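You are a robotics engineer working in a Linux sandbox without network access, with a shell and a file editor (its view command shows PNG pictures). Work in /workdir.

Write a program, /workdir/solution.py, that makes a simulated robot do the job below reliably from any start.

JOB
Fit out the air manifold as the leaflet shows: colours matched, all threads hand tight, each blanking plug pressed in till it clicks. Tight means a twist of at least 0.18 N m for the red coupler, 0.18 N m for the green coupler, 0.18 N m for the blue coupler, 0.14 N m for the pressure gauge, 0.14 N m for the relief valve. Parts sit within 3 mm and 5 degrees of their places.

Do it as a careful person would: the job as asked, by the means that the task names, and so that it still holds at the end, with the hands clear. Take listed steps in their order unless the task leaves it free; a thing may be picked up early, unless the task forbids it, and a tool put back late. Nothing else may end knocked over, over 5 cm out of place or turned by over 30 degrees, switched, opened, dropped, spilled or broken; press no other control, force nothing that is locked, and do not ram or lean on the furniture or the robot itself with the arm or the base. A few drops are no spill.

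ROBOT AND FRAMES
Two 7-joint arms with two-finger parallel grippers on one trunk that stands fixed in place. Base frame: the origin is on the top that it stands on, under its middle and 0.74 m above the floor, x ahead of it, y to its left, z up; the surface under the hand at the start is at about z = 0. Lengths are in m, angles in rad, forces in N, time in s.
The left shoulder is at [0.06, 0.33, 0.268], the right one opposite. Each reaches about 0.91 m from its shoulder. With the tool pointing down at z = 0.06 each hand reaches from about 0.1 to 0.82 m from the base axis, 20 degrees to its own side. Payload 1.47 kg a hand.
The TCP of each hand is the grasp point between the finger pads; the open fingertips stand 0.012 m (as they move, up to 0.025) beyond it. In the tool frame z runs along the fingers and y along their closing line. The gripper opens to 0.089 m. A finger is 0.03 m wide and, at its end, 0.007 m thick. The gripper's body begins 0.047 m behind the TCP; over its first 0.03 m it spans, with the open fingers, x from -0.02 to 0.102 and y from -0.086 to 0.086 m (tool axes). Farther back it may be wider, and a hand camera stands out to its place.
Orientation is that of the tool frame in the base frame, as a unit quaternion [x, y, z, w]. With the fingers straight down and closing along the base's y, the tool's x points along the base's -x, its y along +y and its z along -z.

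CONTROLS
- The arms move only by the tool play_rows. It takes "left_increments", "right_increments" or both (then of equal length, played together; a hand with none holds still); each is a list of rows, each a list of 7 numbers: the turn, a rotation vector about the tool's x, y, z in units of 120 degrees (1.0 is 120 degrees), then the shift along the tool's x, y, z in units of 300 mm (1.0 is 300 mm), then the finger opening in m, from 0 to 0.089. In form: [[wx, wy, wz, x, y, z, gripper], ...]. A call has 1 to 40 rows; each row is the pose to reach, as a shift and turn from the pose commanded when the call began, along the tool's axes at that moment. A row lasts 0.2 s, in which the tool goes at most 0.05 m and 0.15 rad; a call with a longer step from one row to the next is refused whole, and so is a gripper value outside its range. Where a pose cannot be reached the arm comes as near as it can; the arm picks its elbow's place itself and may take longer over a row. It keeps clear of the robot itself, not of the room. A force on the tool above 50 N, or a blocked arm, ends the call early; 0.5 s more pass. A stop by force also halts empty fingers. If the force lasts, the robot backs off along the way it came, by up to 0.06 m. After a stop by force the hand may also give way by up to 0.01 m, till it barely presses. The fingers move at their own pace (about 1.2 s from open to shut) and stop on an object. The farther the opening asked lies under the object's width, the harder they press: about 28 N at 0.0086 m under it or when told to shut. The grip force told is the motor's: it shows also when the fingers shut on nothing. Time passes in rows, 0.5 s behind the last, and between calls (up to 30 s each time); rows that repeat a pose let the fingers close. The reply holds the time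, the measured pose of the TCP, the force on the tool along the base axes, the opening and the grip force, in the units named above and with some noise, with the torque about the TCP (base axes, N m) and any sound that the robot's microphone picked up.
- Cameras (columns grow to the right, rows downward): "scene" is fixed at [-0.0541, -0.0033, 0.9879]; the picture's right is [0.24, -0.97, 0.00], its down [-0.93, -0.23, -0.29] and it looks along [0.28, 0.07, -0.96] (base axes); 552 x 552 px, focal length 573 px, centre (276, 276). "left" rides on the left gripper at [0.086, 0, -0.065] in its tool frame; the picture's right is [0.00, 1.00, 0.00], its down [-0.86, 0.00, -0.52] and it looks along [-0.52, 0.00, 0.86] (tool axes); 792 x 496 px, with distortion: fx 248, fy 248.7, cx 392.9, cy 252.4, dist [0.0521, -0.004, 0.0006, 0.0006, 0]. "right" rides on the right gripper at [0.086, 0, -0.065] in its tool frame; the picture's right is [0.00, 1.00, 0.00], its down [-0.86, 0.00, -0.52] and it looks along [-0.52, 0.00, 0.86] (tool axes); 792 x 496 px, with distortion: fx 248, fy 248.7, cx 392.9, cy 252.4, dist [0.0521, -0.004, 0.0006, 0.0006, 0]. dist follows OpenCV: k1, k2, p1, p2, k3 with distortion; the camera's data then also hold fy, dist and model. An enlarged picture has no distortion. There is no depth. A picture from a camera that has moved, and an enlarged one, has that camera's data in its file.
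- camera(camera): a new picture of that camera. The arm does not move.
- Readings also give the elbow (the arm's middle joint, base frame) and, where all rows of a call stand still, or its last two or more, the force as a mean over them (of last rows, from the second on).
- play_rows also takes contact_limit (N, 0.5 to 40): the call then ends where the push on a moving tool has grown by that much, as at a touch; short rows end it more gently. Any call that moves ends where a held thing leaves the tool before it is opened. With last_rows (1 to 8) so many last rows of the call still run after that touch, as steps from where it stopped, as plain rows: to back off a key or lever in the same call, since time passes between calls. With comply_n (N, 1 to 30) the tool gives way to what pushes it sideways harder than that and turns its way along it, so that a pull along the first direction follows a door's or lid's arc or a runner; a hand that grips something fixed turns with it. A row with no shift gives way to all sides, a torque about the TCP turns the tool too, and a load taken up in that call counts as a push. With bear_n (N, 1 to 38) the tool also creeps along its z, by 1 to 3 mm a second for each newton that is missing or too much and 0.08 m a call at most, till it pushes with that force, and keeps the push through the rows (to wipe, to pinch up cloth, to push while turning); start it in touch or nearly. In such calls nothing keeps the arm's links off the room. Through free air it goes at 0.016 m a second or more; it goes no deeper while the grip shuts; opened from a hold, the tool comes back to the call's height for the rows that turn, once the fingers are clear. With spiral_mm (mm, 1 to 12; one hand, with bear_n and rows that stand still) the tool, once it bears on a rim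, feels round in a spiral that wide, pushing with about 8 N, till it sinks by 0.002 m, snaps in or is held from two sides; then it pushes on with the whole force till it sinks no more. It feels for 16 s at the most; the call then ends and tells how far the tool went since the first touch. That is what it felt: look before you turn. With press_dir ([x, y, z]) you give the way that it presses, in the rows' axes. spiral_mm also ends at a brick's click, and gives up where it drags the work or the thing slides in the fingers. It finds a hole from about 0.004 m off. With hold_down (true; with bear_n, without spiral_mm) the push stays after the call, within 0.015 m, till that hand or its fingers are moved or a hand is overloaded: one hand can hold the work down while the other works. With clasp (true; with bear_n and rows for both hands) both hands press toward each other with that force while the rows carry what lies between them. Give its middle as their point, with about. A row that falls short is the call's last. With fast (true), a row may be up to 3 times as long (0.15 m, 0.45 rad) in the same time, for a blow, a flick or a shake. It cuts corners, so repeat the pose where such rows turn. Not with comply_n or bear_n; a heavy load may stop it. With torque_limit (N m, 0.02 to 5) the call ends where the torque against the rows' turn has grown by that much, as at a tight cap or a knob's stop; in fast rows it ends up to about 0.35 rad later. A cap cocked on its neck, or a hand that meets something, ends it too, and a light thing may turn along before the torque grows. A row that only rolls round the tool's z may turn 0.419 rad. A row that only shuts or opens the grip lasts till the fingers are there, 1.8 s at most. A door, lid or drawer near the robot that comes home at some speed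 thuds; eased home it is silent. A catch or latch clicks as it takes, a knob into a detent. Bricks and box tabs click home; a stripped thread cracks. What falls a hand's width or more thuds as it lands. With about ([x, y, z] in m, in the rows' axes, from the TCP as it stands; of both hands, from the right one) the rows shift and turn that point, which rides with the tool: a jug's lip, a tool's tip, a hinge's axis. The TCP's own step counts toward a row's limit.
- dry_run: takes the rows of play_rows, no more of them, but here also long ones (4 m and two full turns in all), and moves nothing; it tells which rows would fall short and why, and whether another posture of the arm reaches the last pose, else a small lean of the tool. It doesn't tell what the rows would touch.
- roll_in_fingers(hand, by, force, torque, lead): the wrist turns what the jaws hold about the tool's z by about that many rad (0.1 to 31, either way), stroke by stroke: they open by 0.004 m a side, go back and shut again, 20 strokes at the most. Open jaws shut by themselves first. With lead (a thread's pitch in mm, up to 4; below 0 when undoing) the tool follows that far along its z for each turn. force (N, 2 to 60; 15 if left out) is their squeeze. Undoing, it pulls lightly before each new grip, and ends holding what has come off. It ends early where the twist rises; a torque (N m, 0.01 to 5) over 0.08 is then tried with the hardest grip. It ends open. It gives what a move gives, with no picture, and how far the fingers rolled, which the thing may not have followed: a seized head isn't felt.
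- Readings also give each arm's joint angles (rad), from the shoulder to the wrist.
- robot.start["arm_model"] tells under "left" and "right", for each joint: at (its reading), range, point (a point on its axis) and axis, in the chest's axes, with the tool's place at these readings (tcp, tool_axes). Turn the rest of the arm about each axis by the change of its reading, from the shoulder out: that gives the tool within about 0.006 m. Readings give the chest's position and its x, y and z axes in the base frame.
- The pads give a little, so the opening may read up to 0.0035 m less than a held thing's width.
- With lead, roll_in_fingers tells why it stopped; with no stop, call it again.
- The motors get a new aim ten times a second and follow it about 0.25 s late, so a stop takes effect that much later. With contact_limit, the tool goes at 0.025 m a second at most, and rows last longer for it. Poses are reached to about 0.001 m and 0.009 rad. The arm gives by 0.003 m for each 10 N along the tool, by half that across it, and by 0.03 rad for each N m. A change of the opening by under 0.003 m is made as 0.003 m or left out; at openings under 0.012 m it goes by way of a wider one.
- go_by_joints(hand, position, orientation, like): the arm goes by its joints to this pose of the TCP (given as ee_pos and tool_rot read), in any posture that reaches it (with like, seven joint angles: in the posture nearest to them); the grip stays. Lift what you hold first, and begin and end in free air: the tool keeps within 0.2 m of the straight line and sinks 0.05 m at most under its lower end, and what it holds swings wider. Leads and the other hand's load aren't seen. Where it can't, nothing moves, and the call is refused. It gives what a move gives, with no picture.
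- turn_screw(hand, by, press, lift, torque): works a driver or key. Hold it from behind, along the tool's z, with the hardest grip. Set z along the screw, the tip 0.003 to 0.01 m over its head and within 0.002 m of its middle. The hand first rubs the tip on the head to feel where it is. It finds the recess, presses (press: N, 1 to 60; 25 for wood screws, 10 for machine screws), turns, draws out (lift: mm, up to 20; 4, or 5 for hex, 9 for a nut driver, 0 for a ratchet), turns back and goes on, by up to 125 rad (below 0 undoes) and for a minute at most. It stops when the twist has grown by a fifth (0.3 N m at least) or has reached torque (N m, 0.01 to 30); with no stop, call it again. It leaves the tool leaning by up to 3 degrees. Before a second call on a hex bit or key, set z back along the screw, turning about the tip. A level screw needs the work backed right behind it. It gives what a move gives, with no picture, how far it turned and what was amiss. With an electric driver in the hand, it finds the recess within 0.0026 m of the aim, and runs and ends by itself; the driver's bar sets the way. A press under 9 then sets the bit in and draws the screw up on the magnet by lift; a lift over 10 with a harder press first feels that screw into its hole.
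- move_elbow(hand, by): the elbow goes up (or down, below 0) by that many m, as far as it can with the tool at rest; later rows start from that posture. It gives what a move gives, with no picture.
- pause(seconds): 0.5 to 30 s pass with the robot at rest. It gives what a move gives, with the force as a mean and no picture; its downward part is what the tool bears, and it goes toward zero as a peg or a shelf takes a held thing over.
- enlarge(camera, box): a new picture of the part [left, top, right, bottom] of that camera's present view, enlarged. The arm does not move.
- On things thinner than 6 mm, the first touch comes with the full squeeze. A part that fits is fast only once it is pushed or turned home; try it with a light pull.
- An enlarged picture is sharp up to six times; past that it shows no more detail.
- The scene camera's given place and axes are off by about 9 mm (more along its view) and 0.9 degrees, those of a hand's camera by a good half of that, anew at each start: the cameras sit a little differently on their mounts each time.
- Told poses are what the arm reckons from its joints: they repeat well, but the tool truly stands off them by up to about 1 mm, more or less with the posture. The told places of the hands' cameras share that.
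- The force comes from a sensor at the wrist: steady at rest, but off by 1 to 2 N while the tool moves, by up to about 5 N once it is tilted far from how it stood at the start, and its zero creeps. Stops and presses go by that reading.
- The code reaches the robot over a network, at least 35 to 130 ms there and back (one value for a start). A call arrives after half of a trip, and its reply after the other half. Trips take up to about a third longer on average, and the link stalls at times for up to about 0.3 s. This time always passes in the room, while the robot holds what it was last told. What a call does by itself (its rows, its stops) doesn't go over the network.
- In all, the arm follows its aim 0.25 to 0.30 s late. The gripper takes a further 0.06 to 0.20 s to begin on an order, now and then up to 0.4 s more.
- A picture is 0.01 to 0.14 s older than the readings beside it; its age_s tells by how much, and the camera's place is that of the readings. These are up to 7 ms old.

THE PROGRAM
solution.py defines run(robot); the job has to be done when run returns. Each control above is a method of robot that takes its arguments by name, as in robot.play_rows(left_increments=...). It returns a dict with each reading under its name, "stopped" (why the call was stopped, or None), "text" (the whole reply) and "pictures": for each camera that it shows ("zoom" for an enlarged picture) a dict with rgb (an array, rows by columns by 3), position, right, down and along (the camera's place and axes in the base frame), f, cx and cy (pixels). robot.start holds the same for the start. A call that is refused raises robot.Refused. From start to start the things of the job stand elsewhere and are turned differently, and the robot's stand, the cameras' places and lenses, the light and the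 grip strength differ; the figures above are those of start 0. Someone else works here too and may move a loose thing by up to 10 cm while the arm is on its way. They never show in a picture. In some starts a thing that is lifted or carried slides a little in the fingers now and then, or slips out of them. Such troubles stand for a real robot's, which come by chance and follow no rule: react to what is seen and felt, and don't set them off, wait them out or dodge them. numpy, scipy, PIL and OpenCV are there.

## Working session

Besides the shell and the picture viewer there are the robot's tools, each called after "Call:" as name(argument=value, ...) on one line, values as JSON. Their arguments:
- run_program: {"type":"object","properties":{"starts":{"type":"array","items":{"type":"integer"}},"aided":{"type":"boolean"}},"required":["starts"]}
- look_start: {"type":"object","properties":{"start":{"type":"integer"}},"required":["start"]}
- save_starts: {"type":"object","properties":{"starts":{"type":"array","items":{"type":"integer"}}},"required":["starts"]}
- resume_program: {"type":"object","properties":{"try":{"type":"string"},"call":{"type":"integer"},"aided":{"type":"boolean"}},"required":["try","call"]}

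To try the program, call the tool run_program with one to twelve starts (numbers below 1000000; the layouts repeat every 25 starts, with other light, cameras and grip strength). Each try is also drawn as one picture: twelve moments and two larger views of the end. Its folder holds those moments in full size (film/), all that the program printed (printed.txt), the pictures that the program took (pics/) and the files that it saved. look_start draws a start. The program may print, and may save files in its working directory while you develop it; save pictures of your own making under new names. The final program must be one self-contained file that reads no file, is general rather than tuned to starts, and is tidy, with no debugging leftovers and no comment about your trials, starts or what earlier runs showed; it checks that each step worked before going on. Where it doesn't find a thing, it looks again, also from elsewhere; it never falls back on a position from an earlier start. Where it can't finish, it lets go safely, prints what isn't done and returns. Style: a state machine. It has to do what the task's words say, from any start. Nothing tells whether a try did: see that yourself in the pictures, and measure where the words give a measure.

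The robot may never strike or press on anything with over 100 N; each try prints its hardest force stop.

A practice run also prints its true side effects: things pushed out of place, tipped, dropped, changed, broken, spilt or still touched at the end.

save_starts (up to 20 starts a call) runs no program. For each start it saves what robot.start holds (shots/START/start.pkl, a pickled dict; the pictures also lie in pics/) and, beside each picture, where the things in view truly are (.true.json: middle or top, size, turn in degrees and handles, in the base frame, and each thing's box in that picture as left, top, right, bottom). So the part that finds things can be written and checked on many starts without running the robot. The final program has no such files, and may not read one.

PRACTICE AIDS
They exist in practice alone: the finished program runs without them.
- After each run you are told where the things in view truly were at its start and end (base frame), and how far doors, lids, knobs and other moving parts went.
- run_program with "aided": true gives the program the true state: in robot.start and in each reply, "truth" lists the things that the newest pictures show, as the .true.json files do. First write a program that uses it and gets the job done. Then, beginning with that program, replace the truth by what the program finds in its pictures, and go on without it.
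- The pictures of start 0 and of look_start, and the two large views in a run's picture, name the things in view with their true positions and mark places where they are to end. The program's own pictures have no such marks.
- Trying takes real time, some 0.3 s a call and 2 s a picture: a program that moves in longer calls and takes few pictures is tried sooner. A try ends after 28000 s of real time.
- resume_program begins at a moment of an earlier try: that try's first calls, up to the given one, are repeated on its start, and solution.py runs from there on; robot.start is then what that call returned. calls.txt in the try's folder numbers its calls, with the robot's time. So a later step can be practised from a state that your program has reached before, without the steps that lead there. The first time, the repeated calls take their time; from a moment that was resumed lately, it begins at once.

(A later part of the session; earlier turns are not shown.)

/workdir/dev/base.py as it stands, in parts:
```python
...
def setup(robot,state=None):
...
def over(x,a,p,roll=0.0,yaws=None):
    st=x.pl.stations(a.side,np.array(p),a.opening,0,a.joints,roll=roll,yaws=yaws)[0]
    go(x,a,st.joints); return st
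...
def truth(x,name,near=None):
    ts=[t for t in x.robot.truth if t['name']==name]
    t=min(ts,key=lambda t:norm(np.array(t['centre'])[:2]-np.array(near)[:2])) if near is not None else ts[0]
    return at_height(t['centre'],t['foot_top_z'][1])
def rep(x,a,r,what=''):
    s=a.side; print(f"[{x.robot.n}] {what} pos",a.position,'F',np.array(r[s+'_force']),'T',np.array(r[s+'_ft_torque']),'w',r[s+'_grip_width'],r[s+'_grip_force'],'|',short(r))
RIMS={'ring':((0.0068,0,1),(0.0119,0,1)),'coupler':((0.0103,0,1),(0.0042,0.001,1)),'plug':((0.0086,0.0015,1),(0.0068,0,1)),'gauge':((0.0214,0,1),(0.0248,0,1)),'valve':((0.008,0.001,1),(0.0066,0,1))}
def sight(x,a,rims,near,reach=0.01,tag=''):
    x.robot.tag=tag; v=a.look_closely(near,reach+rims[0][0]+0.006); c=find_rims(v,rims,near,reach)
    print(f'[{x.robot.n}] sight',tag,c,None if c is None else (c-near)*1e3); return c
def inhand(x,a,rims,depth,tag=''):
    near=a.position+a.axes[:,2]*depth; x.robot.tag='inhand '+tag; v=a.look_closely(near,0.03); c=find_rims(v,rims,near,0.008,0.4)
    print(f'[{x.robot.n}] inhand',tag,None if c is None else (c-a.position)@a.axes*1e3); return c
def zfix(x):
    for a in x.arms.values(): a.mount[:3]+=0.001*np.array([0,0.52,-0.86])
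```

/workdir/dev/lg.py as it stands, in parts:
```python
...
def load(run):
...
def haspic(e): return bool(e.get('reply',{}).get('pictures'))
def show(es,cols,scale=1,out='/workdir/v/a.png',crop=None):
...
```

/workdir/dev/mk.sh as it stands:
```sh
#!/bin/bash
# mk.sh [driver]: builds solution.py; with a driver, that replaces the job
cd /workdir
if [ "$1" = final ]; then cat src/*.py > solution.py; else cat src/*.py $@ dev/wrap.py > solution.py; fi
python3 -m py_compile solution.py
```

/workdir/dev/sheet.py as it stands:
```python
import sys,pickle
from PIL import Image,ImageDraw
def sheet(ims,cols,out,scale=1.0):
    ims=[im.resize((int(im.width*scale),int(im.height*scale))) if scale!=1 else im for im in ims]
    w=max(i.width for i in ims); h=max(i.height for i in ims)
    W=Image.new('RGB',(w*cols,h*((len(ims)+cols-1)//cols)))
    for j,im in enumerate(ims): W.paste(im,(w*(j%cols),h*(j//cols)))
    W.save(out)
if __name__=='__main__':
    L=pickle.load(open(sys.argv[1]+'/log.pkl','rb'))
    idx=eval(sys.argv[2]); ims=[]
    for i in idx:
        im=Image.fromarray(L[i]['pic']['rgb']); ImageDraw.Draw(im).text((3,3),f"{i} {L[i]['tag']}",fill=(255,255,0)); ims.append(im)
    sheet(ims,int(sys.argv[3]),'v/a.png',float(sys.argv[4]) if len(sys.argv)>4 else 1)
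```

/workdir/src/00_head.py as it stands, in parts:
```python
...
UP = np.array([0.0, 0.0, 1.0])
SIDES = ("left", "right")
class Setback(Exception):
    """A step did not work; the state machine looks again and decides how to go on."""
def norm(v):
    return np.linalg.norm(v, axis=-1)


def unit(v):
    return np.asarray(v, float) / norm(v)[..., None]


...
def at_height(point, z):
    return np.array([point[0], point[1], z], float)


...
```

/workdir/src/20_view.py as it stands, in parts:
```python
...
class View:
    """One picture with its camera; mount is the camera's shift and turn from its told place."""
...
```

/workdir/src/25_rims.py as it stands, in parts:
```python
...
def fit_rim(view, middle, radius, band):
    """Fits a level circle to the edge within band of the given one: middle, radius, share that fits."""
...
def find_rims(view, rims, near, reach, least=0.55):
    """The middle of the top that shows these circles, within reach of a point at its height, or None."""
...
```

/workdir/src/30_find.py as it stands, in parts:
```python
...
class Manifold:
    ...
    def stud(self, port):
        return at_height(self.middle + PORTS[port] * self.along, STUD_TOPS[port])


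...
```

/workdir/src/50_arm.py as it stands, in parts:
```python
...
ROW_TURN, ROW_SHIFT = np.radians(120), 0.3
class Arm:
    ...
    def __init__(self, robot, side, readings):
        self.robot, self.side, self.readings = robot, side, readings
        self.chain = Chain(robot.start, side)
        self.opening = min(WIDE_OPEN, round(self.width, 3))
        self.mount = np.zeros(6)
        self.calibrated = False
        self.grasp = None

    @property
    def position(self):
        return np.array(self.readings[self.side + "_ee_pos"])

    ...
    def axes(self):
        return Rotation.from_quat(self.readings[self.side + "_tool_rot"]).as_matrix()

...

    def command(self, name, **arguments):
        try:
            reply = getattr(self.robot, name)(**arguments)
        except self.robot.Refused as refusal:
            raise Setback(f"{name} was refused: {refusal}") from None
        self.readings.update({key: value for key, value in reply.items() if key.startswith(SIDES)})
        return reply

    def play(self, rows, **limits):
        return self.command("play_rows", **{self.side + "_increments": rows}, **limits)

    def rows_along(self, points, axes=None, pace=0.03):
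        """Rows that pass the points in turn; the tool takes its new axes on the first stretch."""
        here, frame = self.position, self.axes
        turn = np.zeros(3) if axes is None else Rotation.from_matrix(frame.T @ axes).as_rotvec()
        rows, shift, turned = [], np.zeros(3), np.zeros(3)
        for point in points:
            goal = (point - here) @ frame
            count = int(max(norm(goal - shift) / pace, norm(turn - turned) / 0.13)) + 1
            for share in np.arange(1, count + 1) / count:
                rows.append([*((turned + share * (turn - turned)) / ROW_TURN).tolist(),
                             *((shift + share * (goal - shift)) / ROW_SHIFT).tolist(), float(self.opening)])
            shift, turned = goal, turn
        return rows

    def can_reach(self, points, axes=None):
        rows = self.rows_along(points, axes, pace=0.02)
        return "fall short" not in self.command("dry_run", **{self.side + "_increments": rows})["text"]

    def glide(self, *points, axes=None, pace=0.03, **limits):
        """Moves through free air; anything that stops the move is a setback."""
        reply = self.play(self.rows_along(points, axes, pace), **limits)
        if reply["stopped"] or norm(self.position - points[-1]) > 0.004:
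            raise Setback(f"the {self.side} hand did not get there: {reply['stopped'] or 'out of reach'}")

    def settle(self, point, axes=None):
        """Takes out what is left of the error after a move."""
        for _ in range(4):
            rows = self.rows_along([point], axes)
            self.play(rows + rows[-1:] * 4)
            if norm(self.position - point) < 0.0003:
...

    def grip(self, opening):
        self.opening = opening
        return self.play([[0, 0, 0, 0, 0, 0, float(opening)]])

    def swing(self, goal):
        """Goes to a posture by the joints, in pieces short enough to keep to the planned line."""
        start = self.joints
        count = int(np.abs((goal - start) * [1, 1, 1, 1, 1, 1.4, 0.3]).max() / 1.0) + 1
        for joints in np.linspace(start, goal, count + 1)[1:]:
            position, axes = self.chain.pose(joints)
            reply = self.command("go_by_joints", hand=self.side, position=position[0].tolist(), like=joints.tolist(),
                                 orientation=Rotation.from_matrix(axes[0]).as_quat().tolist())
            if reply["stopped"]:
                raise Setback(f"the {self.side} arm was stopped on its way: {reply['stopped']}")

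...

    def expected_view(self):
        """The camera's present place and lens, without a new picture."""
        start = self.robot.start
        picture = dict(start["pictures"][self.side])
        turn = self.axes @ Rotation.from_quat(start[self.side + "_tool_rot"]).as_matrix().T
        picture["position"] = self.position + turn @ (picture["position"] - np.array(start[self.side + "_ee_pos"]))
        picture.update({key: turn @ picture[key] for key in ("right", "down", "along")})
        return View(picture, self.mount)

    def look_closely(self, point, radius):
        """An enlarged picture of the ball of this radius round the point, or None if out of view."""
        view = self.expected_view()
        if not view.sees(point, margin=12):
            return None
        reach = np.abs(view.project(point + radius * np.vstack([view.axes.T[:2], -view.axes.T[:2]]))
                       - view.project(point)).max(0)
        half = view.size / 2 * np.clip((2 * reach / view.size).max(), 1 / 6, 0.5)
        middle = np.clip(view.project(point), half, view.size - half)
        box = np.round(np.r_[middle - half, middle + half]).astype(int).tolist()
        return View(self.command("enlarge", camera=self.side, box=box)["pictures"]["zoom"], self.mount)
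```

Call:
resume_program(try="016_start0", call=114)

```text
start 0: the program ran to its end; ended at 197 s after 51 calls; force stops 0; side effects: none; picture: runs/017_start0/film.png
truly, at the start (base frame, m): sealing ring middle [0.263, 0.385, 0.015], turned -114.0 degrees; sealing ring middle [0.231, 0.312, 0.015], turned -114.0 degrees; sealing ring middle [0.212, -0.199, 0.015], turned -55.0 degrees; red coupler middle [0.291, 0.285, 0.028], turned -114.0 degrees; red blanking plug middle [0.352, 0.259, 0.027], turned -114.0 degrees; green coupler middle [0.266, -0.162, 0.028], turned -55.0 degrees; green blanking plug middle [0.321, -0.124, 0.027], turned -55.0 degrees; blue coupler middle [0.312, -0.227, 0.028], turned -55.0 degrees; blue blanking plug middle [0.366, -0.19, 0.027], turned -55.0 degrees; pressure gauge middle [0.366, 0.342, 0.024], turned -114.0 degrees; relief valve middle [0.258, -0.265, 0.029], turned -55.0 degrees; leaflet middle [0.562, 0.105, 0.133], turned -86.0 degrees; parts board middle [0.289, -0.195, 0.011], turned -55.0 degrees; parts board middle [0.307, 0.322, 0.011], turned -114.0 degrees
truly, at the end (base frame, m): sealing ring middle [0.195, 0.083, 0.048], turned 31.0 degrees; sealing ring middle [0.231, 0.312, 0.015], turned -114.0 degrees; sealing ring middle [0.212, -0.199, 0.015], turned -55.0 degrees; red coupler middle [0.195, 0.082, 0.077], turned 74.0 degrees; green coupler middle [0.266, -0.162, 0.028], turned -55.0 degrees; green blanking plug middle [0.321, -0.124, 0.027], turned -55.0 degrees; blue coupler middle [0.312, -0.227, 0.028], turned -55.0 degrees; blue blanking plug middle [0.366, -0.19, 0.027], turned -55.0 degrees; pressure gauge middle [0.366, 0.342, 0.024], turned -114.0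 degrees; relief valve middle [0.258, -0.265, 0.029], turned -55.0 degrees; parts board middle [0.307, 0.322, 0.011], turned -114.0 degrees; parts board middle [0.289, -0.195, 0.011], turned -55.0 degrees; leaflet middle [0.562, 0.105, 0.133], turned -86.0 degrees
[2] sight stud top [0.1955 0.0821 0.059 ] [-0.1346 -0.018   0.    ]
[7] sight stud low [0.1956 0.082  0.059 ] [ 0.0693 -0.0265  0.    ]
[8] inhand carried [ 0.2978 -0.501  18.6976]
[13] inhand over [ 0.4587 -0.3689 18.6987]
[14] down pos [0.195  0.0818 0.0687] F [ 0.  -0.9  0.5] T [-0.01 -0.05 -0.02] w 0.023 18.4 | left joints allow a turn about the tool's z of: [3.665, -4.014] | stopped in row 10 (left hand): the force on the tool changed by as much as was asked; the commanded pose now lies on the row's line, as far along as the tool got
[15] inhand seated [-0.2042 -1.1425 18.702 ]
[16] open pos [0.195  0.0818 0.0686] F [-0.3 -0.1  0. ] T [ 0.02 -0.04 -0.01] w 0.0355 0.1 | left joints allow a turn about the tool's z of: [3.665, -4.014]
[18] sight ring on [0.1954 0.0824 0.049 ] [-0.218   0.4166  0.    ]
[22] sight top [0.2918 0.2849 0.051 ] [ 0.7723 -0.0838  0.    ]
[27] sight low [0.2912 0.2848 0.051 ] [-0.5686 -0.1376  0.    ]
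[32] down pos [0.2921 0.2844 0.0427] F [-0.2  0.3  0. ] T [-0.05 -0.03 -0.01] w 0.0495 0.0 | left joints allow a turn about the tool's z of: [1.571, -5.76]
[33] grip pos [0.2923 0.2844 0.0427] F [-0.1  0.2 -0.2] T [-0.04 -0.02 -0.02] w 0.0269 28.2 | left joints allow a turn about the tool's z of: [1.571, -5.76]
[34] inhand gripped [ 0.7641  0.1596 -8.2969]
[36] inhand lifted [-0.4356 -0.0607 -8.3016]
[42] sight stud low [0.1955 0.0821 0.059 ] [-0.1087  0.0622  0.    ]
[43] inhand carried [ 0.3001 -0.0528 -8.2994]
above 47 -0.008299999999999995 [0.1962 0.0819 0.1001]
[48] down pos [0.1957 0.0822 0.0956] F [-0.8 -0.6 -0.1] T [ 0.04 -0.02 -0.01] w 0.0269 27.6 | left joints allow a turn about the tool's z of: [2.443, -5.236] | stopped in row 7 (left hand): the force on the tool changed by as much as was asked; the commanded pose now lies on the row's line, as far along as the tool got
foot 0.05789999999999999
[50] roll pos [0.1965 0.0832 0.0953] F [-0.1 -0.5  0. ] T [ 0.06 -0.02 -0.01] w 0.0402 0.1 | fingers rolled: 3.002 | strokes: 3
```

```bash
cd /workdir/dev && python3 -c "
from lg import *
np.set_printoptions(precision=2,suppress=True,linewidth=200)
from scipy.spatial.transform import Rotation as R
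log=load('017_start0'); prev=None
for e in log:
    r=e.get('reply',{})
    if 'left_ee_pos' in r:
        p=np.array(r['left_ee_pos'])*1e3; A=R.from_quat(r['left_tool_rot']).as_matrix()
        if e['name']=='play_rows':
            row=np.array(e['kw']['left_increments'][-1]); print(e['n'],len(e['kw']['left_increments']),'cmd',prevA@row[3:6]*300,'got',p-prev,'pos',p,'tilt',A[:2,2]*1e3,np.array(r['left_joint angles'])[:3])
        prev=p; prevA=A
show([e for e in log if haspic(e)][2:],4,0.5)
"
```

```text
3 7 cmd [ -0.49  -0.54 -75.  ] got [ -0.9  -1.4 -74.7] pos [195.1  81.2 105.3] tilt [ 4.41 -0.73] [ 1.03 -0.45  0.05]
4 5 cmd [ 0.41  0.86 -0.3 ] got [ 1.   1.4 -0.1] pos [196.1  82.6 105.2] tilt [ 4.41 -0.73] [ 1.03 -0.45  0.05]
5 5 cmd [-0.59 -0.54 -0.2 ] got [-0.9 -0.8 -0.6] pos [195.2  81.8 104.6] tilt [-6.47  4.7 ] [ 1.03 -0.44  0.04]
6 5 cmd [0.31 0.26 0.4 ] got [-0.1  0.1 -0.1] pos [195.1  81.9 104.5] tilt [-5.15 -3.67] [ 1.03 -0.45  0.04]
9 5 cmd [  0.     0.33 -19.8 ] got [  0.1   1.  -19.3] pos [195.2  82.9  85.2] tilt [-5.15 -3.67] [ 1.03 -0.39  0.04]
10 5 cmd [-0.1  -0.67 -0.5 ] got [ 0.2 -0.9 -1. ] pos [195.4  82.   84.2] tilt [-5.15 -3.67] [ 1.03 -0.38  0.04]
11 5 cmd [-0.3   0.23  0.5 ] got [0.1 0.1 0.9] pos [195.5  82.1  85.1] tilt [-5.15 -3.67] [ 1.03 -0.38  0.04]
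12 5 cmd [-0.4   0.13 -0.4 ] got [0. 0. 0.] pos [195.5  82.1  85.1] tilt [-5.15 -3.67] [ 1.03 -0.38  0.04]
14 13 cmd [ -0.4    0.13 -25.1 ] got [ -0.5  -0.3 -16.4] pos [195.   81.8  68.7] tilt [ 3.24 -2.35] [ 1.02 -0.33  0.06]
16 1 cmd [0. 0. 0.] got [ 0.   0.  -0.1] pos [195.   81.8  68.6] tilt [ 3.24 -2.35] [ 1.02 -0.33  0.06]
17 2 cmd [ 0.58  0.23 41.4 ] got [ 0.1  1.1 41.3] pos [195.1  82.9 109.9] tilt [ 3.24 -2.35] [ 1.02 -0.47  0.06]
19 3 cmd [ 0.48 -0.87 70.1 ] got [ 0.5 -0.4 70.1] pos [195.6  82.5 180. ] tilt [ 3.68 -5.14] [ 1.02 -0.62  0.05]
20 1 cmd [0. 0. 0.] got [ 0.1 -0.1  0.4] pos [195.7  82.4 180.4] tilt [ 3.68 -5.14] [ 1.01 -0.62  0.05]
23 7 cmd [  0.67  -0.08 -89.7 ] got [ -0.4  -1.  -89.2] pos [290.7 284.   90.5] tilt [-3.81 -1.23] [ 0.66 -0.7  -0.58]
24 5 cmd [ 1.07  0.92 -0.5 ] got [ 1.8  1.5 -1. ] pos [292.5 285.5  89.5] tilt [-3.81 -1.23] [ 0.65 -0.69 -0.58]
25 5 cmd [-0.73 -0.58  0.5 ] got [-1.  0.  1.] pos [291.5 285.5  90.5] tilt [5.7  1.87] [ 0.65 -0.71 -0.57]
26 5 cmd [ 0.27 -0.58 -0.5 ] got [ 0.7 -0.7 -1. ] pos [292.2 284.8  89.5] tilt [-3.81 -1.23] [ 0.66 -0.69 -0.58]
28 5 cmd [ -1.    -0.02 -14.5 ] got [ -1.1  -0.4 -14.2] pos [291.1 284.4  75.3] tilt [-3.81 -1.23] [ 0.66 -0.64 -0.6 ]
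29 5 cmd [ 0.1   0.38 -0.3 ] got [ 0.   0.  -0.1] pos [291.1 284.4  75.2] tilt [-3.81 -1.23] [ 0.66 -0.64 -0.6 ]
30 5 cmd [ 0.1   0.38 -0.2 ] got [-0.1  0.7 -0.1] pos [291.  285.1  75.1] tilt [-3.81 -1.23] [ 0.65 -0.64 -0.6 ]
31 5 cmd [ 0.2  -0.32 -0.1 ] got [0. 0. 0.] pos [291.  285.1  75.1] tilt [-3.81 -1.23] [ 0.65 -0.64 -0.6 ]
32 9 cmd [  0.2   -0.32 -32.1 ] got [  1.1  -0.7 -32.4] pos [292.1 284.4  42.7] tilt [-4.42  0.67] [ 0.68 -0.45 -0.66]
33 1 cmd [0. 0. 0.] got [0.2 0.  0. ] pos [292.3 284.4  42.7] tilt [-3.81 -1.23] [ 0.68 -0.45 -0.66]
35 5 cmd [ -1.1    0.38 137.3 ] got [ -2.7   0.  136.8] pos [289.6 284.4 179.5] tilt [-4.42  0.67] [ 0.68 -0.92 -0.44]
38 6 cmd [  0.38   0.73 -55.  ] got [  0.2   1.7 -55.1] pos [195.4  83.  124.9] tilt [-4.47 -5.66] [ 1.06 -0.51  0.  ]
39 5 cmd [ 0.18 -0.97  0.1 ] got [ 0.3 -1.2  0.5] pos [195.7  81.8 125.4] tilt [0.67 4.42] [ 1.06 -0.5   0.01]
40 5 cmd [-0.12  0.23 -0.4 ] got [ 0.1 -0.1 -1. ] pos [195.8  81.7 124.4] tilt [0.67 4.42] [ 1.06 -0.5   0.01]
41 5 cmd [-0.22  0.33  0.6 ] got [-0.2  0.3  0.8] pos [195.6  82.  125.2] tilt [ 1.24 -3.8 ] [ 1.06 -0.51  0.01]
44 5 cmd [  0.09   0.28 -25.5 ] got [  0.3   0.6 -25.5] pos [195.9  82.6  99.7] tilt [ 1.24 -3.8 ] [ 1.06 -0.44  0.01]
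45 5 cmd [-0.21 -0.32  0.  ] got [0. 0. 0.] pos [195.9  82.6  99.7] tilt [ 1.24 -3.8 ] [ 1.06 -0.44  0.01]
46 5 cmd [-0.21 -0.32  0.  ] got [-1.2 -0.4 -0.4] pos [194.7  82.2  99.3] tilt [ 1.24 -3.8 ] [ 1.06 -0.44  0.01]
47 5 cmd [0.99 0.08 0.4 ] got [ 1.5 -0.3  0.8] pos [196.2  81.9 100.1] tilt [ 1.24 -3.8 ] [ 1.06 -0.43  0.01]
48 21 cmd [ -0.51   0.38 -20.1 ] got [-0.5  0.3 -4.5] pos [195.7  82.2  95.6] tilt [ 1.24 -3.8 ] [ 1.06 -0.42  0.01]
```

View /workdir/v/a.png

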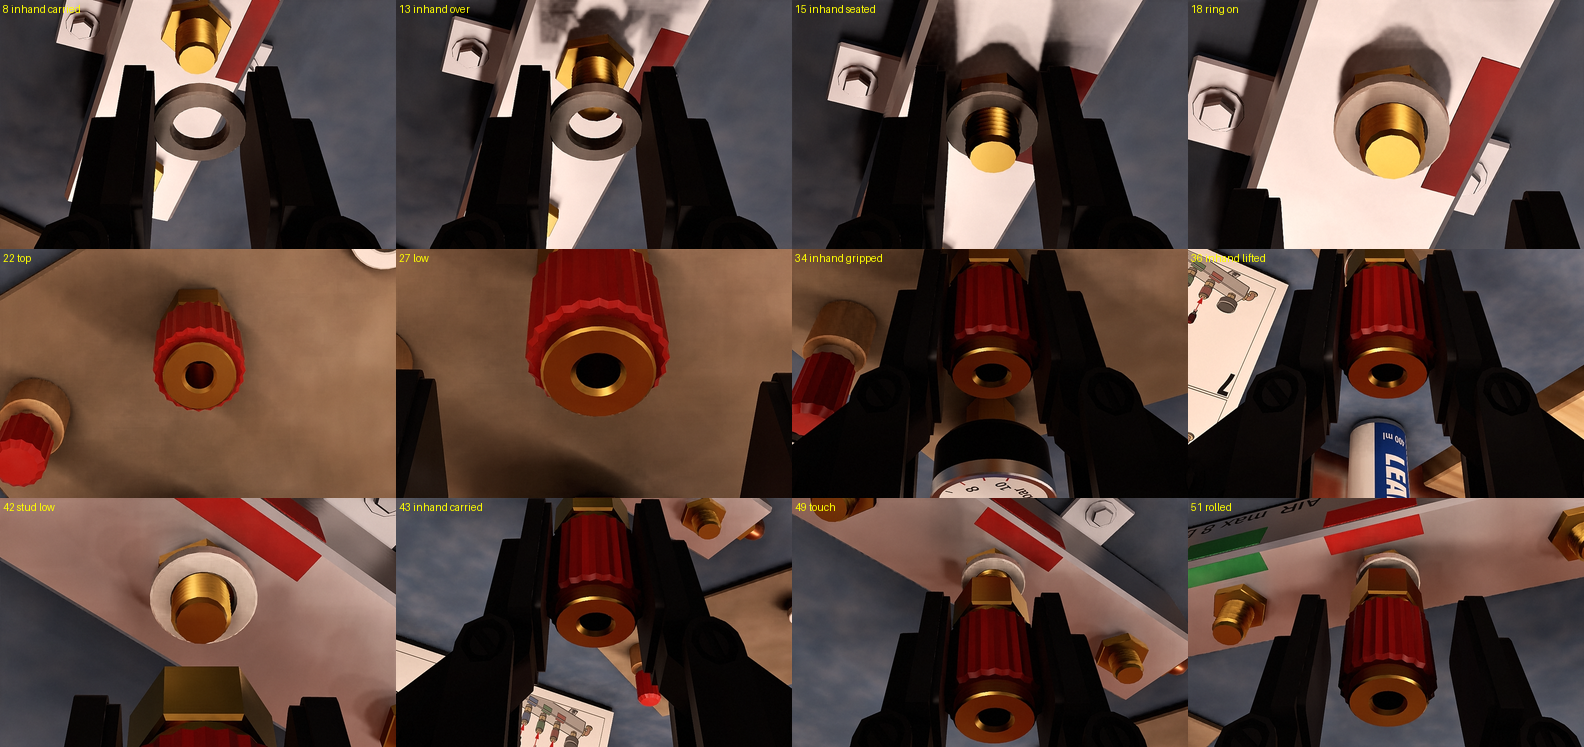

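```bash
cd /workdir && python3 - <<'E'
s=open('src/50_arm.py').read()
old=s[s.index("    def command(self"):s.index("    def grip(self")]
new='''    def command(self, name, **arguments):
        try:
            reply = getattr(self.robot, name)(**arguments)
        except self.robot.Refused as refusal:
            raise Setback(f"{name} was refused: {refusal}") from None
        self.readings.update({key: value for key, value in reply.items() if key.startswith(SIDES)})
        return reply

    def take_aim(self, position, axes):
        """Notes the commanded pose, which rows start from; where the tool is not there, its own."""
        near = norm(self.position - position) < 0.002 and norm((self.axes - axes).ravel()) < 0.03
        self.aim = (position, axes) if near else (self.position, self.axes)

    def play(self, rows, **limits):
        reply = self.command("play_rows", **{self.side + "_increments": rows}, **limits)
        here, frame = self.aim
        shift = frame @ rows[-1][3:6] * ROW_SHIFT
        turn = Rotation.from_rotvec(np.array(rows[-1][:3]) * ROW_TURN).as_matrix()
        if reply["stopped"] or "bear_n" in limits:
            way = unit(shift) if norm(shift) > 0.001 else frame[:, 2]
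            shift = way * (way @ (self.position - here))
        self.take_aim(here + shift, frame @ turn)
        return reply

    def rows_along(self, points, axes=None, pace=0.03):
        """Rows that pass the points in turn; the tool takes its new axes on the first stretch."""
        here, frame = self.aim
        turn = np.zeros(3) if axes is None else Rotation.from_matrix(frame.T @ axes).as_rotvec()
        rows, shift, turned = [], np.zeros(3), np.zeros(3)
        for point in points:
            goal = (point - here) @ frame
            count = int(max(norm(goal - shift) / pace, norm(turn - turned) / 0.13)) + 1
            for share in np.arange(1, count + 1) / count:
                rows.append([*((turned + share * (turn - turned)) / ROW_TURN).tolist(),
                             *((shift + share * (goal - shift)) / ROW_SHIFT).tolist(), float(self.opening)])
            shift, turned = goal, turn
        return rows

    def still(self, count=1):
        return [[0, 0, 0, 0, 0, 0, float(self.opening)]] * count

    def can_reach(self, points, axes=None):
        rows = self.rows_along(points, axes, pace=0.02)
        return "fall short" not in self.command("dry_run", **{self.side + "_increments": rows})["text"]

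    def glide(self, *points, axes=None, pace=0.03, **limits):
        """Moves through free air and comes to rest; anything that stops the move is a setback."""
        rows = self.rows_along(points, axes, pace)
        reply = self.play(rows + rows[-1:] * 2, **limits)
        if reply["stopped"] or norm(self.position - points[-1]) > 0.004:
            raise Setback(f"the {self.side} hand did not get there: {reply['stopped'] or 'out of reach'}")

'''
s=s.replace(old,new)
s=s.replace("return self.play([[0, 0, 0, 0, 0, 0, float(opening)]])","return self.play(self.still())")
s=s.replace('''            if reply["stopped"]:
                raise Setback(f"the {self.side} arm was''','''            self.take_aim(position[0], axes[0])
            if reply["stopped"]:
                raise Setback(f"the {self.side} arm was''')
s=s.replace("        self.grasp = None\n","        self.aim = self.position, self.axes\n        self.grasp = None\n")
s=s.replace('''    def look_closely(self''','''    def tool_in(self, view):
        """The tool's place and axes at the moment of a picture."""
        resting = self.expected_view().told
        turn = view.told[1] @ resting[1].T
        return view.told[0] + turn @ (self.position - resting[0]), turn @ self.axes

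    def look_closely(self''')
open('src/50_arm.py','w').write(s)
E
cd dev && python3 -c "
from lg import *
log=load('017_start0')
for e in [e for e in log if haspic(e)][2:4]: print({k:v for k,v in next(iter(e['reply']['pictures'].values())).items()}, e['kw'])
print(log[-1]['reply'].keys())
"
```

```text
{'position': array([0.2223, 0.0004, 0.1689]), 'right': array([-0.9516, -0.3071,  0.0051]), 'down': array([-0.2609,  0.8167,  0.5147]), 'along': array([-0.1622,  0.4884, -0.8573]), 'f': 953.0, 'cx': 365.8, 'cy': -6.2, 'age_s': 0.02, 'file': '/workdir/runs/017_start0/pics/148_zoom.png'} {'camera': 'left', 'box': [297, 255, 505, 385]}
{'position': array([0.2226, 0.0005, 0.1494]), 'right': array([-0.9516, -0.3073,  0.005 ]), 'down': array([-0.261 ,  0.8167,  0.5147]), 'along': array([-0.1623,  0.4884, -0.8574]), 'f': 953.0, 'cx': 365.8, 'cy': -6.2, 'age_s': 0.046, 'file': '/workdir/runs/017_start0/pics/154_zoom.png'} {'camera': 'left', 'box': [297, 255, 505, 385]}
dict_keys(['stopped', 'text', '3.03 times; it has an f, cx and cy of its own', 'pictures'])
```

```bash
cd /workdir && python3 - <<'E'
s=open('src/50_arm.py').read()
old=s[s.index("    def expected_view(self"):s.index("    def look_closely(self")]
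new='''    def expected_view(self):
        """The camera's present place and lens, without a new picture."""
        right, down, along = (self.axes @ self.camera_axes).T
        return View(dict(self.robot.start["pictures"][self.side], right=right, down=down, along=along,
                         position=self.position + self.axes @ self.camera_place), self.mount)

    def tool_in(self, view):
        """The tool's place and axes at the moment of a picture."""
        axes = view.told[1] @ self.camera_axes.T
        return view.told[0] - axes @ self.camera_place, axes

'''
s=s.replace(old,new)
s=s.replace("        self.mount = np.zeros(6)\n",'''        place, axes = View(robot.start["pictures"][side]).told
        tool = Rotation.from_quat(robot.start[side + "_tool_rot"]).as_matrix()
        self.camera_place, self.camera_axes = (place - robot.start[side + "_ee_pos"]) @ tool, tool.T @ axes
        self.mount = np.zeros(6)
''')
open('src/50_arm.py','w').write(s)
s=open('dev/base.py').read()
s=s.replace('''None if c is None else (c-a.position)@a.axes*1e3); return c''','''None if c is None else (c-a.tool_in(v)[0])@a.tool_in(v)[1]*1e3); return None if c is None else (c-a.tool_in(v)[0])@a.tool_in(v)[1]''')
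open('dev/base.py','w').write(s)
E
cat > dev/e10.py <<'E'

def run(robot):
    x=setup(robot,'014_start0'); zfix(x); a=x.arms['left']; m=x.bench.manifold; s=m.stud('red')
    r=a.command('pause',seconds=0.5); a.aim=a.position,a.axes; a.opening=0.04
    for k in range(3):
        r=a.command('roll_in_fingers',hand='left',by=31,lead=1.5,torque=0.25); rep(x,a,r,'roll')
        robot.tag='rolled'; a.look_closely(at_height(s,0.07),0.04)
        if r['stopped'] or 'twist' in r['text']: break
    a.aim=a.position,a.axes; a.grip(0.04)
    a.glide(at_height(s,0.135)); 
    for z in (0.094,0.095,0.096,0.097):
        robot.tag='top'; near=at_height(s,z)
        if z==0.094: v=a.look_closely(near,0.02)
        c=find_rims(v,RIMS['coupler'],near,0.006); print(z,c,fit_rim(v,c,0.0103,0.0005)[1:])
    a.glide(at_height(s,0.18)); a.grip(0.036); print('tight',robot.n)
    p=truth(x,'red blanking plug'); st=over(x,a,at_height(p,0.052))
    c=sight(x,a,RIMS['plug'],p,tag='top')
    a.glide(at_height(c,0.09),axes=st.axes); c=sight(x,a,RIMS['plug'],c,0.004,tag='low')
    r=a.play(a.rows_along([at_height(c,0.052)],pace=0.004),contact_limit=5); rep(x,a,r,'down')
    r=a.grip(0.005); rep(x,a,r,'grip'); d=a.position[2]-0.046
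    inhand(x,a,RIMS['plug'],d,'gripped')
    a.glide(at_height(c,0.09),pace=0.005); inhand(x,a,RIMS['plug'],d,'lifted')
    a.glide(at_height(c,0.18)); inhand(x,a,RIMS['plug'],d,'lifted')
    st=over(x,a,at_height(s,0.11))
    a.glide(at_height(s,0.165),axes=st.axes); sight(x,a,RIMS['coupler'],at_height(s,0.096),0.004,tag='coupler')
    robot.tag='nipple'; a.look_closely(a.position+(d+0.03)*a.axes[:,2],0.02)
    a.glide(at_height(s,0.096+0.039+d+0.003)); print('above',robot.n,d,a.position)
    robot.tag='nipple'; a.look_closely(a.position+(d+0.035)*a.axes[:,2],0.02)
E
dev/mk.sh dev/base.py dev/e10.py; tail -1 runs/017_start0/calls.txt
```

```text
165 197.2 s enlarge
```

Call:
resume_program(try="017_start0", call=165)

```text
start 0: the program ran to its end; ended at 308 s after 28 calls; force stops 0; side effects: air plug red is still touched; picture: runs/018_start0/film.png
truly, at the start (base frame, m): sealing ring middle [0.263, 0.385, 0.015], turned -114.0 degrees; sealing ring middle [0.231, 0.312, 0.015], turned -114.0 degrees; sealing ring middle [0.212, -0.199, 0.015], turned -55.0 degrees; red coupler middle [0.291, 0.285, 0.028], turned -114.0 degrees; red blanking plug middle [0.352, 0.259, 0.027], turned -114.0 degrees; green coupler middle [0.266, -0.162, 0.028], turned -55.0 degrees; green blanking plug middle [0.321, -0.124, 0.027], turned -55.0 degrees; blue coupler middle [0.312, -0.227, 0.028], turned -55.0 degrees; blue blanking plug middle [0.366, -0.19, 0.027], turned -55.0 degrees; pressure gauge middle [0.366, 0.342, 0.024], turned -114.0 degrees; relief valve middle [0.258, -0.265, 0.029], turned -55.0 degrees; leaflet middle [0.562, 0.105, 0.133], turned -86.0 degrees; parts board middle [0.289, -0.195, 0.011], turned -55.0 degrees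; parts board middle [0.307, 0.322, 0.011], turned -114.0 degrees
truly, at the end (base frame, m): sealing ring middle [0.195, 0.083, 0.048], turned 31.0 degrees; sealing ring middle [0.231, 0.312, 0.015], turned -114.0 degrees; sealing ring middle [0.212, -0.199, 0.015], turned -55.0 degrees; red coupler middle [0.195, 0.082, 0.073], turned 131.0 degrees; red blanking plug middle [0.197, 0.082, 0.119], turned -161.0 degrees; green coupler middle [0.266, -0.162, 0.028], turned -55.0 degrees; green blanking plug middle [0.321, -0.124, 0.027], turned -55.0 degrees; blue coupler middle [0.312, -0.227, 0.028], turned -55.0 degrees; blue blanking plug middle [0.366, -0.19, 0.027], turned -55.0 degrees; pressure gauge middle [0.366, 0.342, 0.024], turned -114.0 degrees; relief valve middle [0.258, -0.265, 0.029], turned -55.0 degrees; parts board middle [0.307, 0.322, 0.011], turned -114.0 degrees; parts board middle [0.289, -0.195, 0.011], turned -55.0 degrees; leaflet middle [0.562, 0.105, 0.133], turned -86.0 degrees
[2] roll pos [0.195  0.0821 0.0909] F [ 0.1 -0.3  0.2] T [ 0.04  0.01 -0.02] w 0.041 0.1 | fingers rolled: 16.93 | strokes: 6
[4] roll pos [0.1952 0.0821 0.0906] F [-0.3  0.1  0.1] T [-0.03 -0.06 -0.02] w 0.0406 0.1 | fingers rolled: 1.1 | strokes: 3 | stopped: the twist at the wrist rose to the torque asked for
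0.094 [0.1962 0.0826 0.094 ] (np.float64(0.010606000062437495), np.float64(0.9270833333333334))
0.095 [0.1955 0.0822 0.095 ] (np.float64(0.010507386915967315), np.float64(0.9270833333333334))
0.096 [0.1948 0.0818 0.096 ] (np.float64(0.010407508742130766), np.float64(0.9270833333333334))
0.097 [0.194  0.0814 0.097 ] (np.float64(0.010308006693951193), np.float64(0.9375))
tight 10
[13] sight top [0.3518 0.2579 0.046 ] [-0.189  -1.0821  0.    ]
[15] sight low [0.3511 0.2577 0.046 ] [-0.6895 -0.1707  0.    ]
[16] down pos [0.3513 0.2575 0.0517] F [-0.5 -0.1  0.3] T [ 0.01 -0.08 -0.02] w 0.0363 0.0 | left joints allow a turn about the tool's z of: [1.047, -5.934]
[17] grip pos [0.3512 0.2575 0.0517] F [-0.3 -0.2  0.4] T [ 0.   -0.05 -0.02] w 0.0179 28.3 | left joints allow a turn about the tool's z of: [1.047, -5.934]
[18] inhand gripped [-0.7743  0.2259  5.6492]
[20] inhand lifted [-0.8173  0.2371  5.7576]
[22] inhand lifted [-0.1837 -0.0225  5.5863]
[25] sight coupler [0.1949 0.0822 0.096 ] [-0.7734  0.1745  0.    ]
above 27 0.005700000000000004 [0.1957 0.0819 0.1442]
```

```bash
cd /workdir/dev && python3 -c "
from lg import *
log=load('018_start0')
for e in log:
    if e['name']=='roll_in_fingers': print(e['reply']['text'].replace('\n',' | '))
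show([e for e in log if haspic(e)],4,0.5)
"; head -175 ../runs/018_start0/calls.txt | tail -12
```

```text
clock: 261.0 | left_ee_pos: [0.195, 0.0821, 0.0909] | left_tool_rot: [0.686, 0.727, 0.003, -0.003] | left_force: [0.1, -0.3, 0.2] | left_mean force: [0.03, -0.25, 0.12] | left_ft_torque: [0.04, 0.01, -0.02] | left_grip_width: 0.041 | left_grip_force: 0.1 | left_joint angles: [1.941, -0.621, -0.962, 2.827, -0.7, 0.846, -3.061] | left_elbow: [0.1529, 0.451, 0.5241] | right_ee_pos: [0.2993, -0.4036, 0.2997] | right_tool_rot: [0.989, -0.148, 0.0, 0.002] | right_force: [0.6, 0.2, 0.8] | right_mean force: [0.6, 0.06, 0.7] | right_ft_torque: [-0.02, 0.1, 0.01] | right_grip_width: 0.0889 | right_grip_force: 0.0 | right_joint angles: [-0.286, -0.806, -0.005, 2.492, -0.007, 1.456, 0.007] | right_elbow: [-0.1081, -0.2809, 0.509] | chest position: [0.0001, -0.0, 0.2681] | chest axes: [[1.0, 0.0, 0.0], [0.0, 1.0, 0.0], [0.0, 0.0, 1.0]] | fingers rolled: 16.93 | strokes: 6
clock: 284.1 | left_ee_pos: [0.1952, 0.0821, 0.0906] | left_tool_rot: [-0.226, 0.974, 0.001, 0.002] | left_force: [-0.3, 0.1, 0.1] | left_mean force: [-0.17, 0.18, 0.23] | left_ft_torque: [-0.03, -0.06, -0.02] | left_grip_width: 0.0406 | left_grip_force: 0.1 | left_joint angles: [1.478, -0.438, -0.456, 2.868, -0.304, 0.696, -1.391] | left_elbow: [0.075, 0.4129, 0.5529] | right_ee_pos: [0.2993, -0.4037, 0.2997] | right_tool_rot: [0.989, -0.148, 0.0, 0.002] | right_force: [0.4, 0.1, 0.6] | right_mean force: [0.55, 0.16, 0.7] | right_ft_torque: [-0.01, 0.07, 0.0] | right_grip_width: 0.0889 | right_grip_force: 0.1 | right_joint angles: [-0.286, -0.806, -0.005, 2.492, -0.007, 1.456, 0.007] | right_elbow: [-0.1081, -0.2809, 0.509] | chest position: [0.0001, -0.0, 0.2681] | chest axes: [[1.0, 0.0, 0.0], [0.0, 1.0, 0.0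], [0.0, 0.0, 1.0]] | fingers rolled: 1.1 | strokes: 3 | stopped: the twist at the wrist rose to the torque asked for
164 197.1 s roll_in_fingers
165 197.2 s enlarge
166 198.4 s pause
167 261.0 s roll_in_fingers
168 261.1 s enlarge
169 284.1 s roll_in_fingers
170 284.2 s enlarge
171 285.1 s play_rows
172 286.5 s play_rows
173 286.6 s enlarge
174 288.2 s play_rows
175 289.4 s play_rows
```

View /workdir/v/a.png

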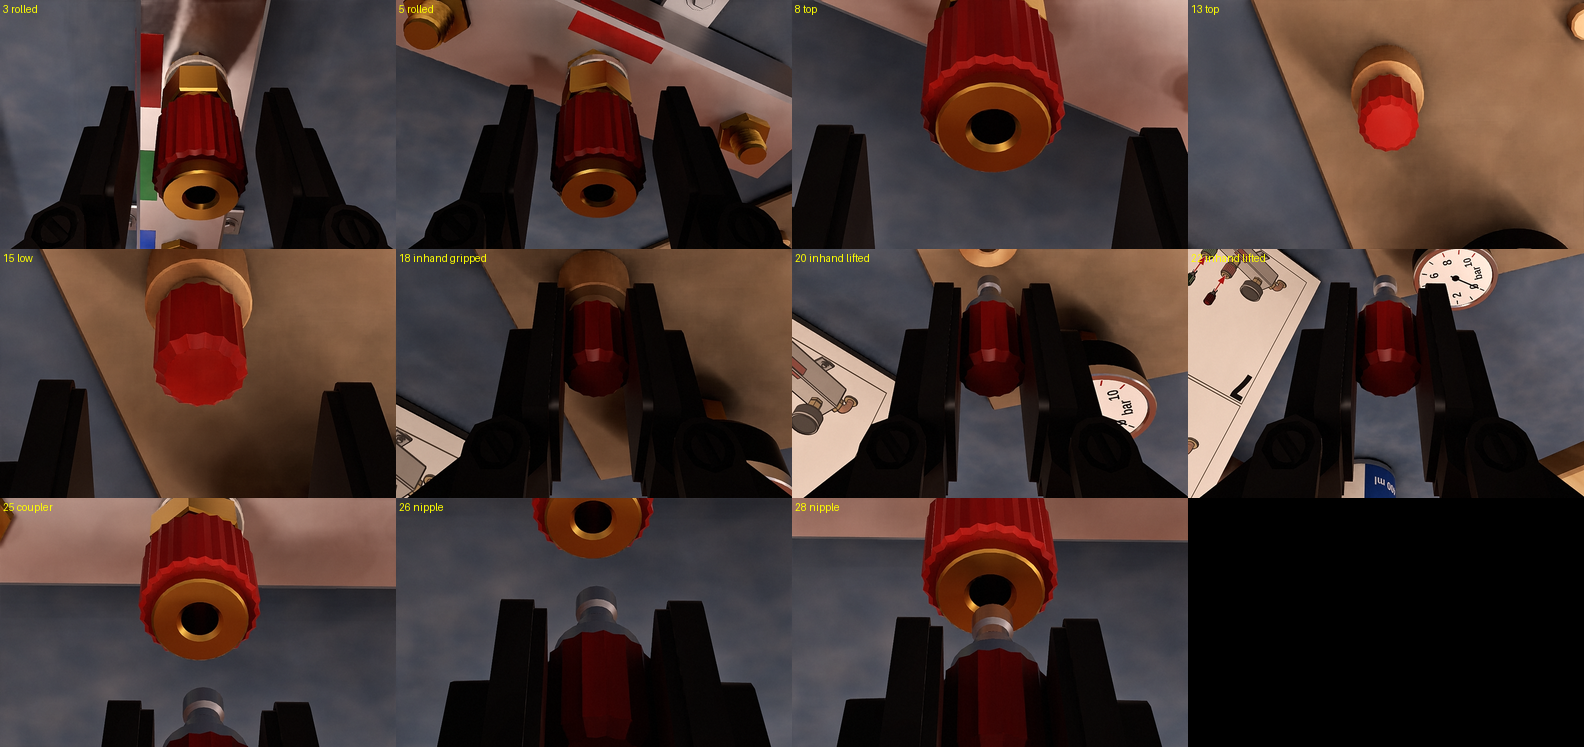

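```bash
cd /workdir && cat > dev/e11.py <<'E'

def run(robot):
    x=setup(robot,'014_start0'); zfix(x); a=x.arms['left']; m=x.bench.manifold; s=m.stud('red')
    r=a.command('pause',seconds=0.5); a.aim=a.position,a.axes; a.opening=0.005; d=0.0057
    r=a.play(a.rows_along([a.aim[0]-0.025*UP],pace=0.001),contact_limit=4); rep(x,a,r,'down'); print('top',a.position[2]-d)
    robot.tag='touch'; a.look_closely(at_height(s,0.105),0.025)
    r=a.play(a.still(10),bear_n=30,spiral_mm=3); rep(x,a,r,'spiral'); print('top',a.position[2]-d)
    robot.tag='pressed'; a.look_closely(at_height(s,0.105),0.025)
    r=a.command('pause',seconds=0.5); rep(x,a,r,'pause')
    a.aim=a.position,a.axes
    r=a.play(a.rows_along([a.aim[0]+0.012*UP],pace=0.0005),contact_limit=5); rep(x,a,r,'pull')
    robot.tag='pulled'; a.look_closely(at_height(s,0.105),0.025)
    a.grip(0.036);  a.glide(at_height(s,0.16)); a.look_closely(at_height(s,0.105),0.025)
E
dev/mk.sh dev/base.py dev/e11.py; tail -1 runs/018_start0/calls.txt
```

```text
193 308.4 s enlarge
```

Call:
resume_program(try="018_start0", call=193)

```text
start 0: the program ran to its end; ended at 327 s after 11 calls; force stops 0; side effects: none; picture: runs/019_start0/film.png
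truly, at the start (base frame, m): sealing ring middle [0.263, 0.385, 0.015], turned -114.0 degrees; sealing ring middle [0.231, 0.312, 0.015], turned -114.0 degrees; sealing ring middle [0.212, -0.199, 0.015], turned -55.0 degrees; red coupler middle [0.291, 0.285, 0.028], turned -114.0 degrees; red blanking plug middle [0.352, 0.259, 0.027], turned -114.0 degrees; green coupler middle [0.266, -0.162, 0.028], turned -55.0 degrees; green blanking plug middle [0.321, -0.124, 0.027], turned -55.0 degrees; blue coupler middle [0.312, -0.227, 0.028], turned -55.0 degrees; blue blanking plug middle [0.366, -0.19, 0.027], turned -55.0 degrees; pressure gauge middle [0.366, 0.342, 0.024], turned -114.0 degrees; relief valve middle [0.258, -0.265, 0.029], turned -55.0 degrees; leaflet middle [0.562, 0.105, 0.133], turned -86.0 degrees; parts board middle [0.289, -0.195, 0.011], turned -55.0 degrees; parts board middle [0.307, 0.322, 0.011], turned -114.0 degrees
truly, at the end (base frame, m): sealing ring middle [0.195, 0.083, 0.048], turned 31.0 degrees; sealing ring middle [0.231, 0.312, 0.015], turned -114.0 degrees; sealing ring middle [0.212, -0.199, 0.015], turned -55.0 degrees; red coupler middle [0.195, 0.082, 0.073], turned 131.0 degrees; red blanking plug middle [0.195, 0.082, 0.102], turned -165.0 degrees; green coupler middle [0.266, -0.162, 0.028], turned -55.0 degrees; green blanking plug middle [0.321, -0.124, 0.027], turned -55.0 degrees; blue coupler middle [0.312, -0.227, 0.028], turned -55.0 degrees; blue blanking plug middle [0.366, -0.19, 0.027], turned -55.0 degrees; pressure gauge middle [0.366, 0.342, 0.024], turned -114.0 degrees; relief valve middle [0.258, -0.265, 0.029], turned -55.0 degrees; parts board middle [0.307, 0.322, 0.011], turned -114.0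 degrees; parts board middle [0.289, -0.195, 0.011], turned -55.0 degrees; leaflet middle [0.562, 0.105, 0.133], turned -86.0 degrees
[2] down pos [0.1956 0.0819 0.1402] F [-0.8  0.   0.9] T [ 0.04 -0.05 -0.02] w 0.0179 27.5 | left joints allow a turn about the tool's z of: [1.92, -5.934] | stopped in row 7 (left hand): the force on the tool changed by as much as was asked; the commanded pose now lies on the row's line, as far along as the tool got
top 0.13449999999999998
[4] spiral pos [0.1938 0.0826 0.1268] F [-0.1  0.1  2.2] T [ 0.03  0.03 -0.02] w 0.0179 27.5 | left joints allow a turn about the tool's z of: [1.92, -5.934] | the left tool went since the first touch: [-0.002, 0.001, -0.0131] | stopped in row 10 (left hand): it sank and bears again, or is held from two sides; the commanded pose is now the measured one
top 0.1211
[6] pause pos [0.1939 0.0824 0.1268] F [ 0.1 -0.1  1. ] T [ 0.01  0.01 -0.02] w 0.0179 27.7 | 
[7] pull pos [0.1936 0.0823 0.1388] F [-0.1 -0.1 -0.2] T [ 0.   -0.01 -0.01] w 0.0179 28.2 | left joints allow a turn about the tool's z of: [1.92, -5.934]
```

```bash
cd /workdir/dev && python3 -c "
from lg import *
log=load('019_start0')
print(log[3]['reply']['text'].replace('\n',' | '))
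show([e for e in log if haspic(e)],2,1)
"; tail -12 ../runs/019_start0/calls.txt
```

```text
clock: 317.3 | left_ee_pos: [0.1938, 0.0826, 0.1268] | left_tool_rot: [-0.001, 1.0, -0.005, 0.005] | left_force: [-0.1, 0.1, 2.2] | left_mean force: [-1.53, 0.4, 11.65] | left_ft_torque: [0.03, 0.03, -0.02] | left_grip_width: 0.0179 | left_grip_force: 27.5 | left_joint angles: [1.072, -0.529, 0.007, 2.845, -0.002, 0.813, -2.061] | left_elbow: [0.0112, 0.4201, 0.5467] | right_ee_pos: [0.2994, -0.4037, 0.2997] | right_tool_rot: [0.989, -0.148, 0.0, 0.002] | right_force: [0.2, 0.0, 0.5] | right_mean force: [0.42, 0.16, 0.57] | right_ft_torque: [0.01, 0.02, 0.01] | right_grip_width: 0.0889 | right_grip_force: 0.0 | right_joint angles: [-0.286, -0.806, -0.005, 2.492, -0.007, 1.456, 0.007] | right_elbow: [-0.108, -0.2808, 0.5089] | left joints allow a turn about the tool's z of: [1.92, -5.934] | the left tool went since the first touch: [-0.002, 0.001, -0.0131] | chest position: [0.0001, -0.0, 0.2681] | chest axes: [[1.0, 0.0, 0.0], [0.0, 1.0, 0.0], [0.0, 0.0, 1.0]] | stopped in row 10 (left hand): it sank and bears again, or is held from two sides; the commanded pose is now the measured one
193 308.4 s enlarge
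194 309.5 s pause
195 311.5 s play_rows
196 311.6 s enlarge
197 317.3 s play_rows
198 317.4 s enlarge
199 318.5 s pause
200 324.1 s play_rows
201 324.3 s enlarge
202 325.5 s play_rows
203 326.7 s play_rows
204 326.8 s enlarge
```

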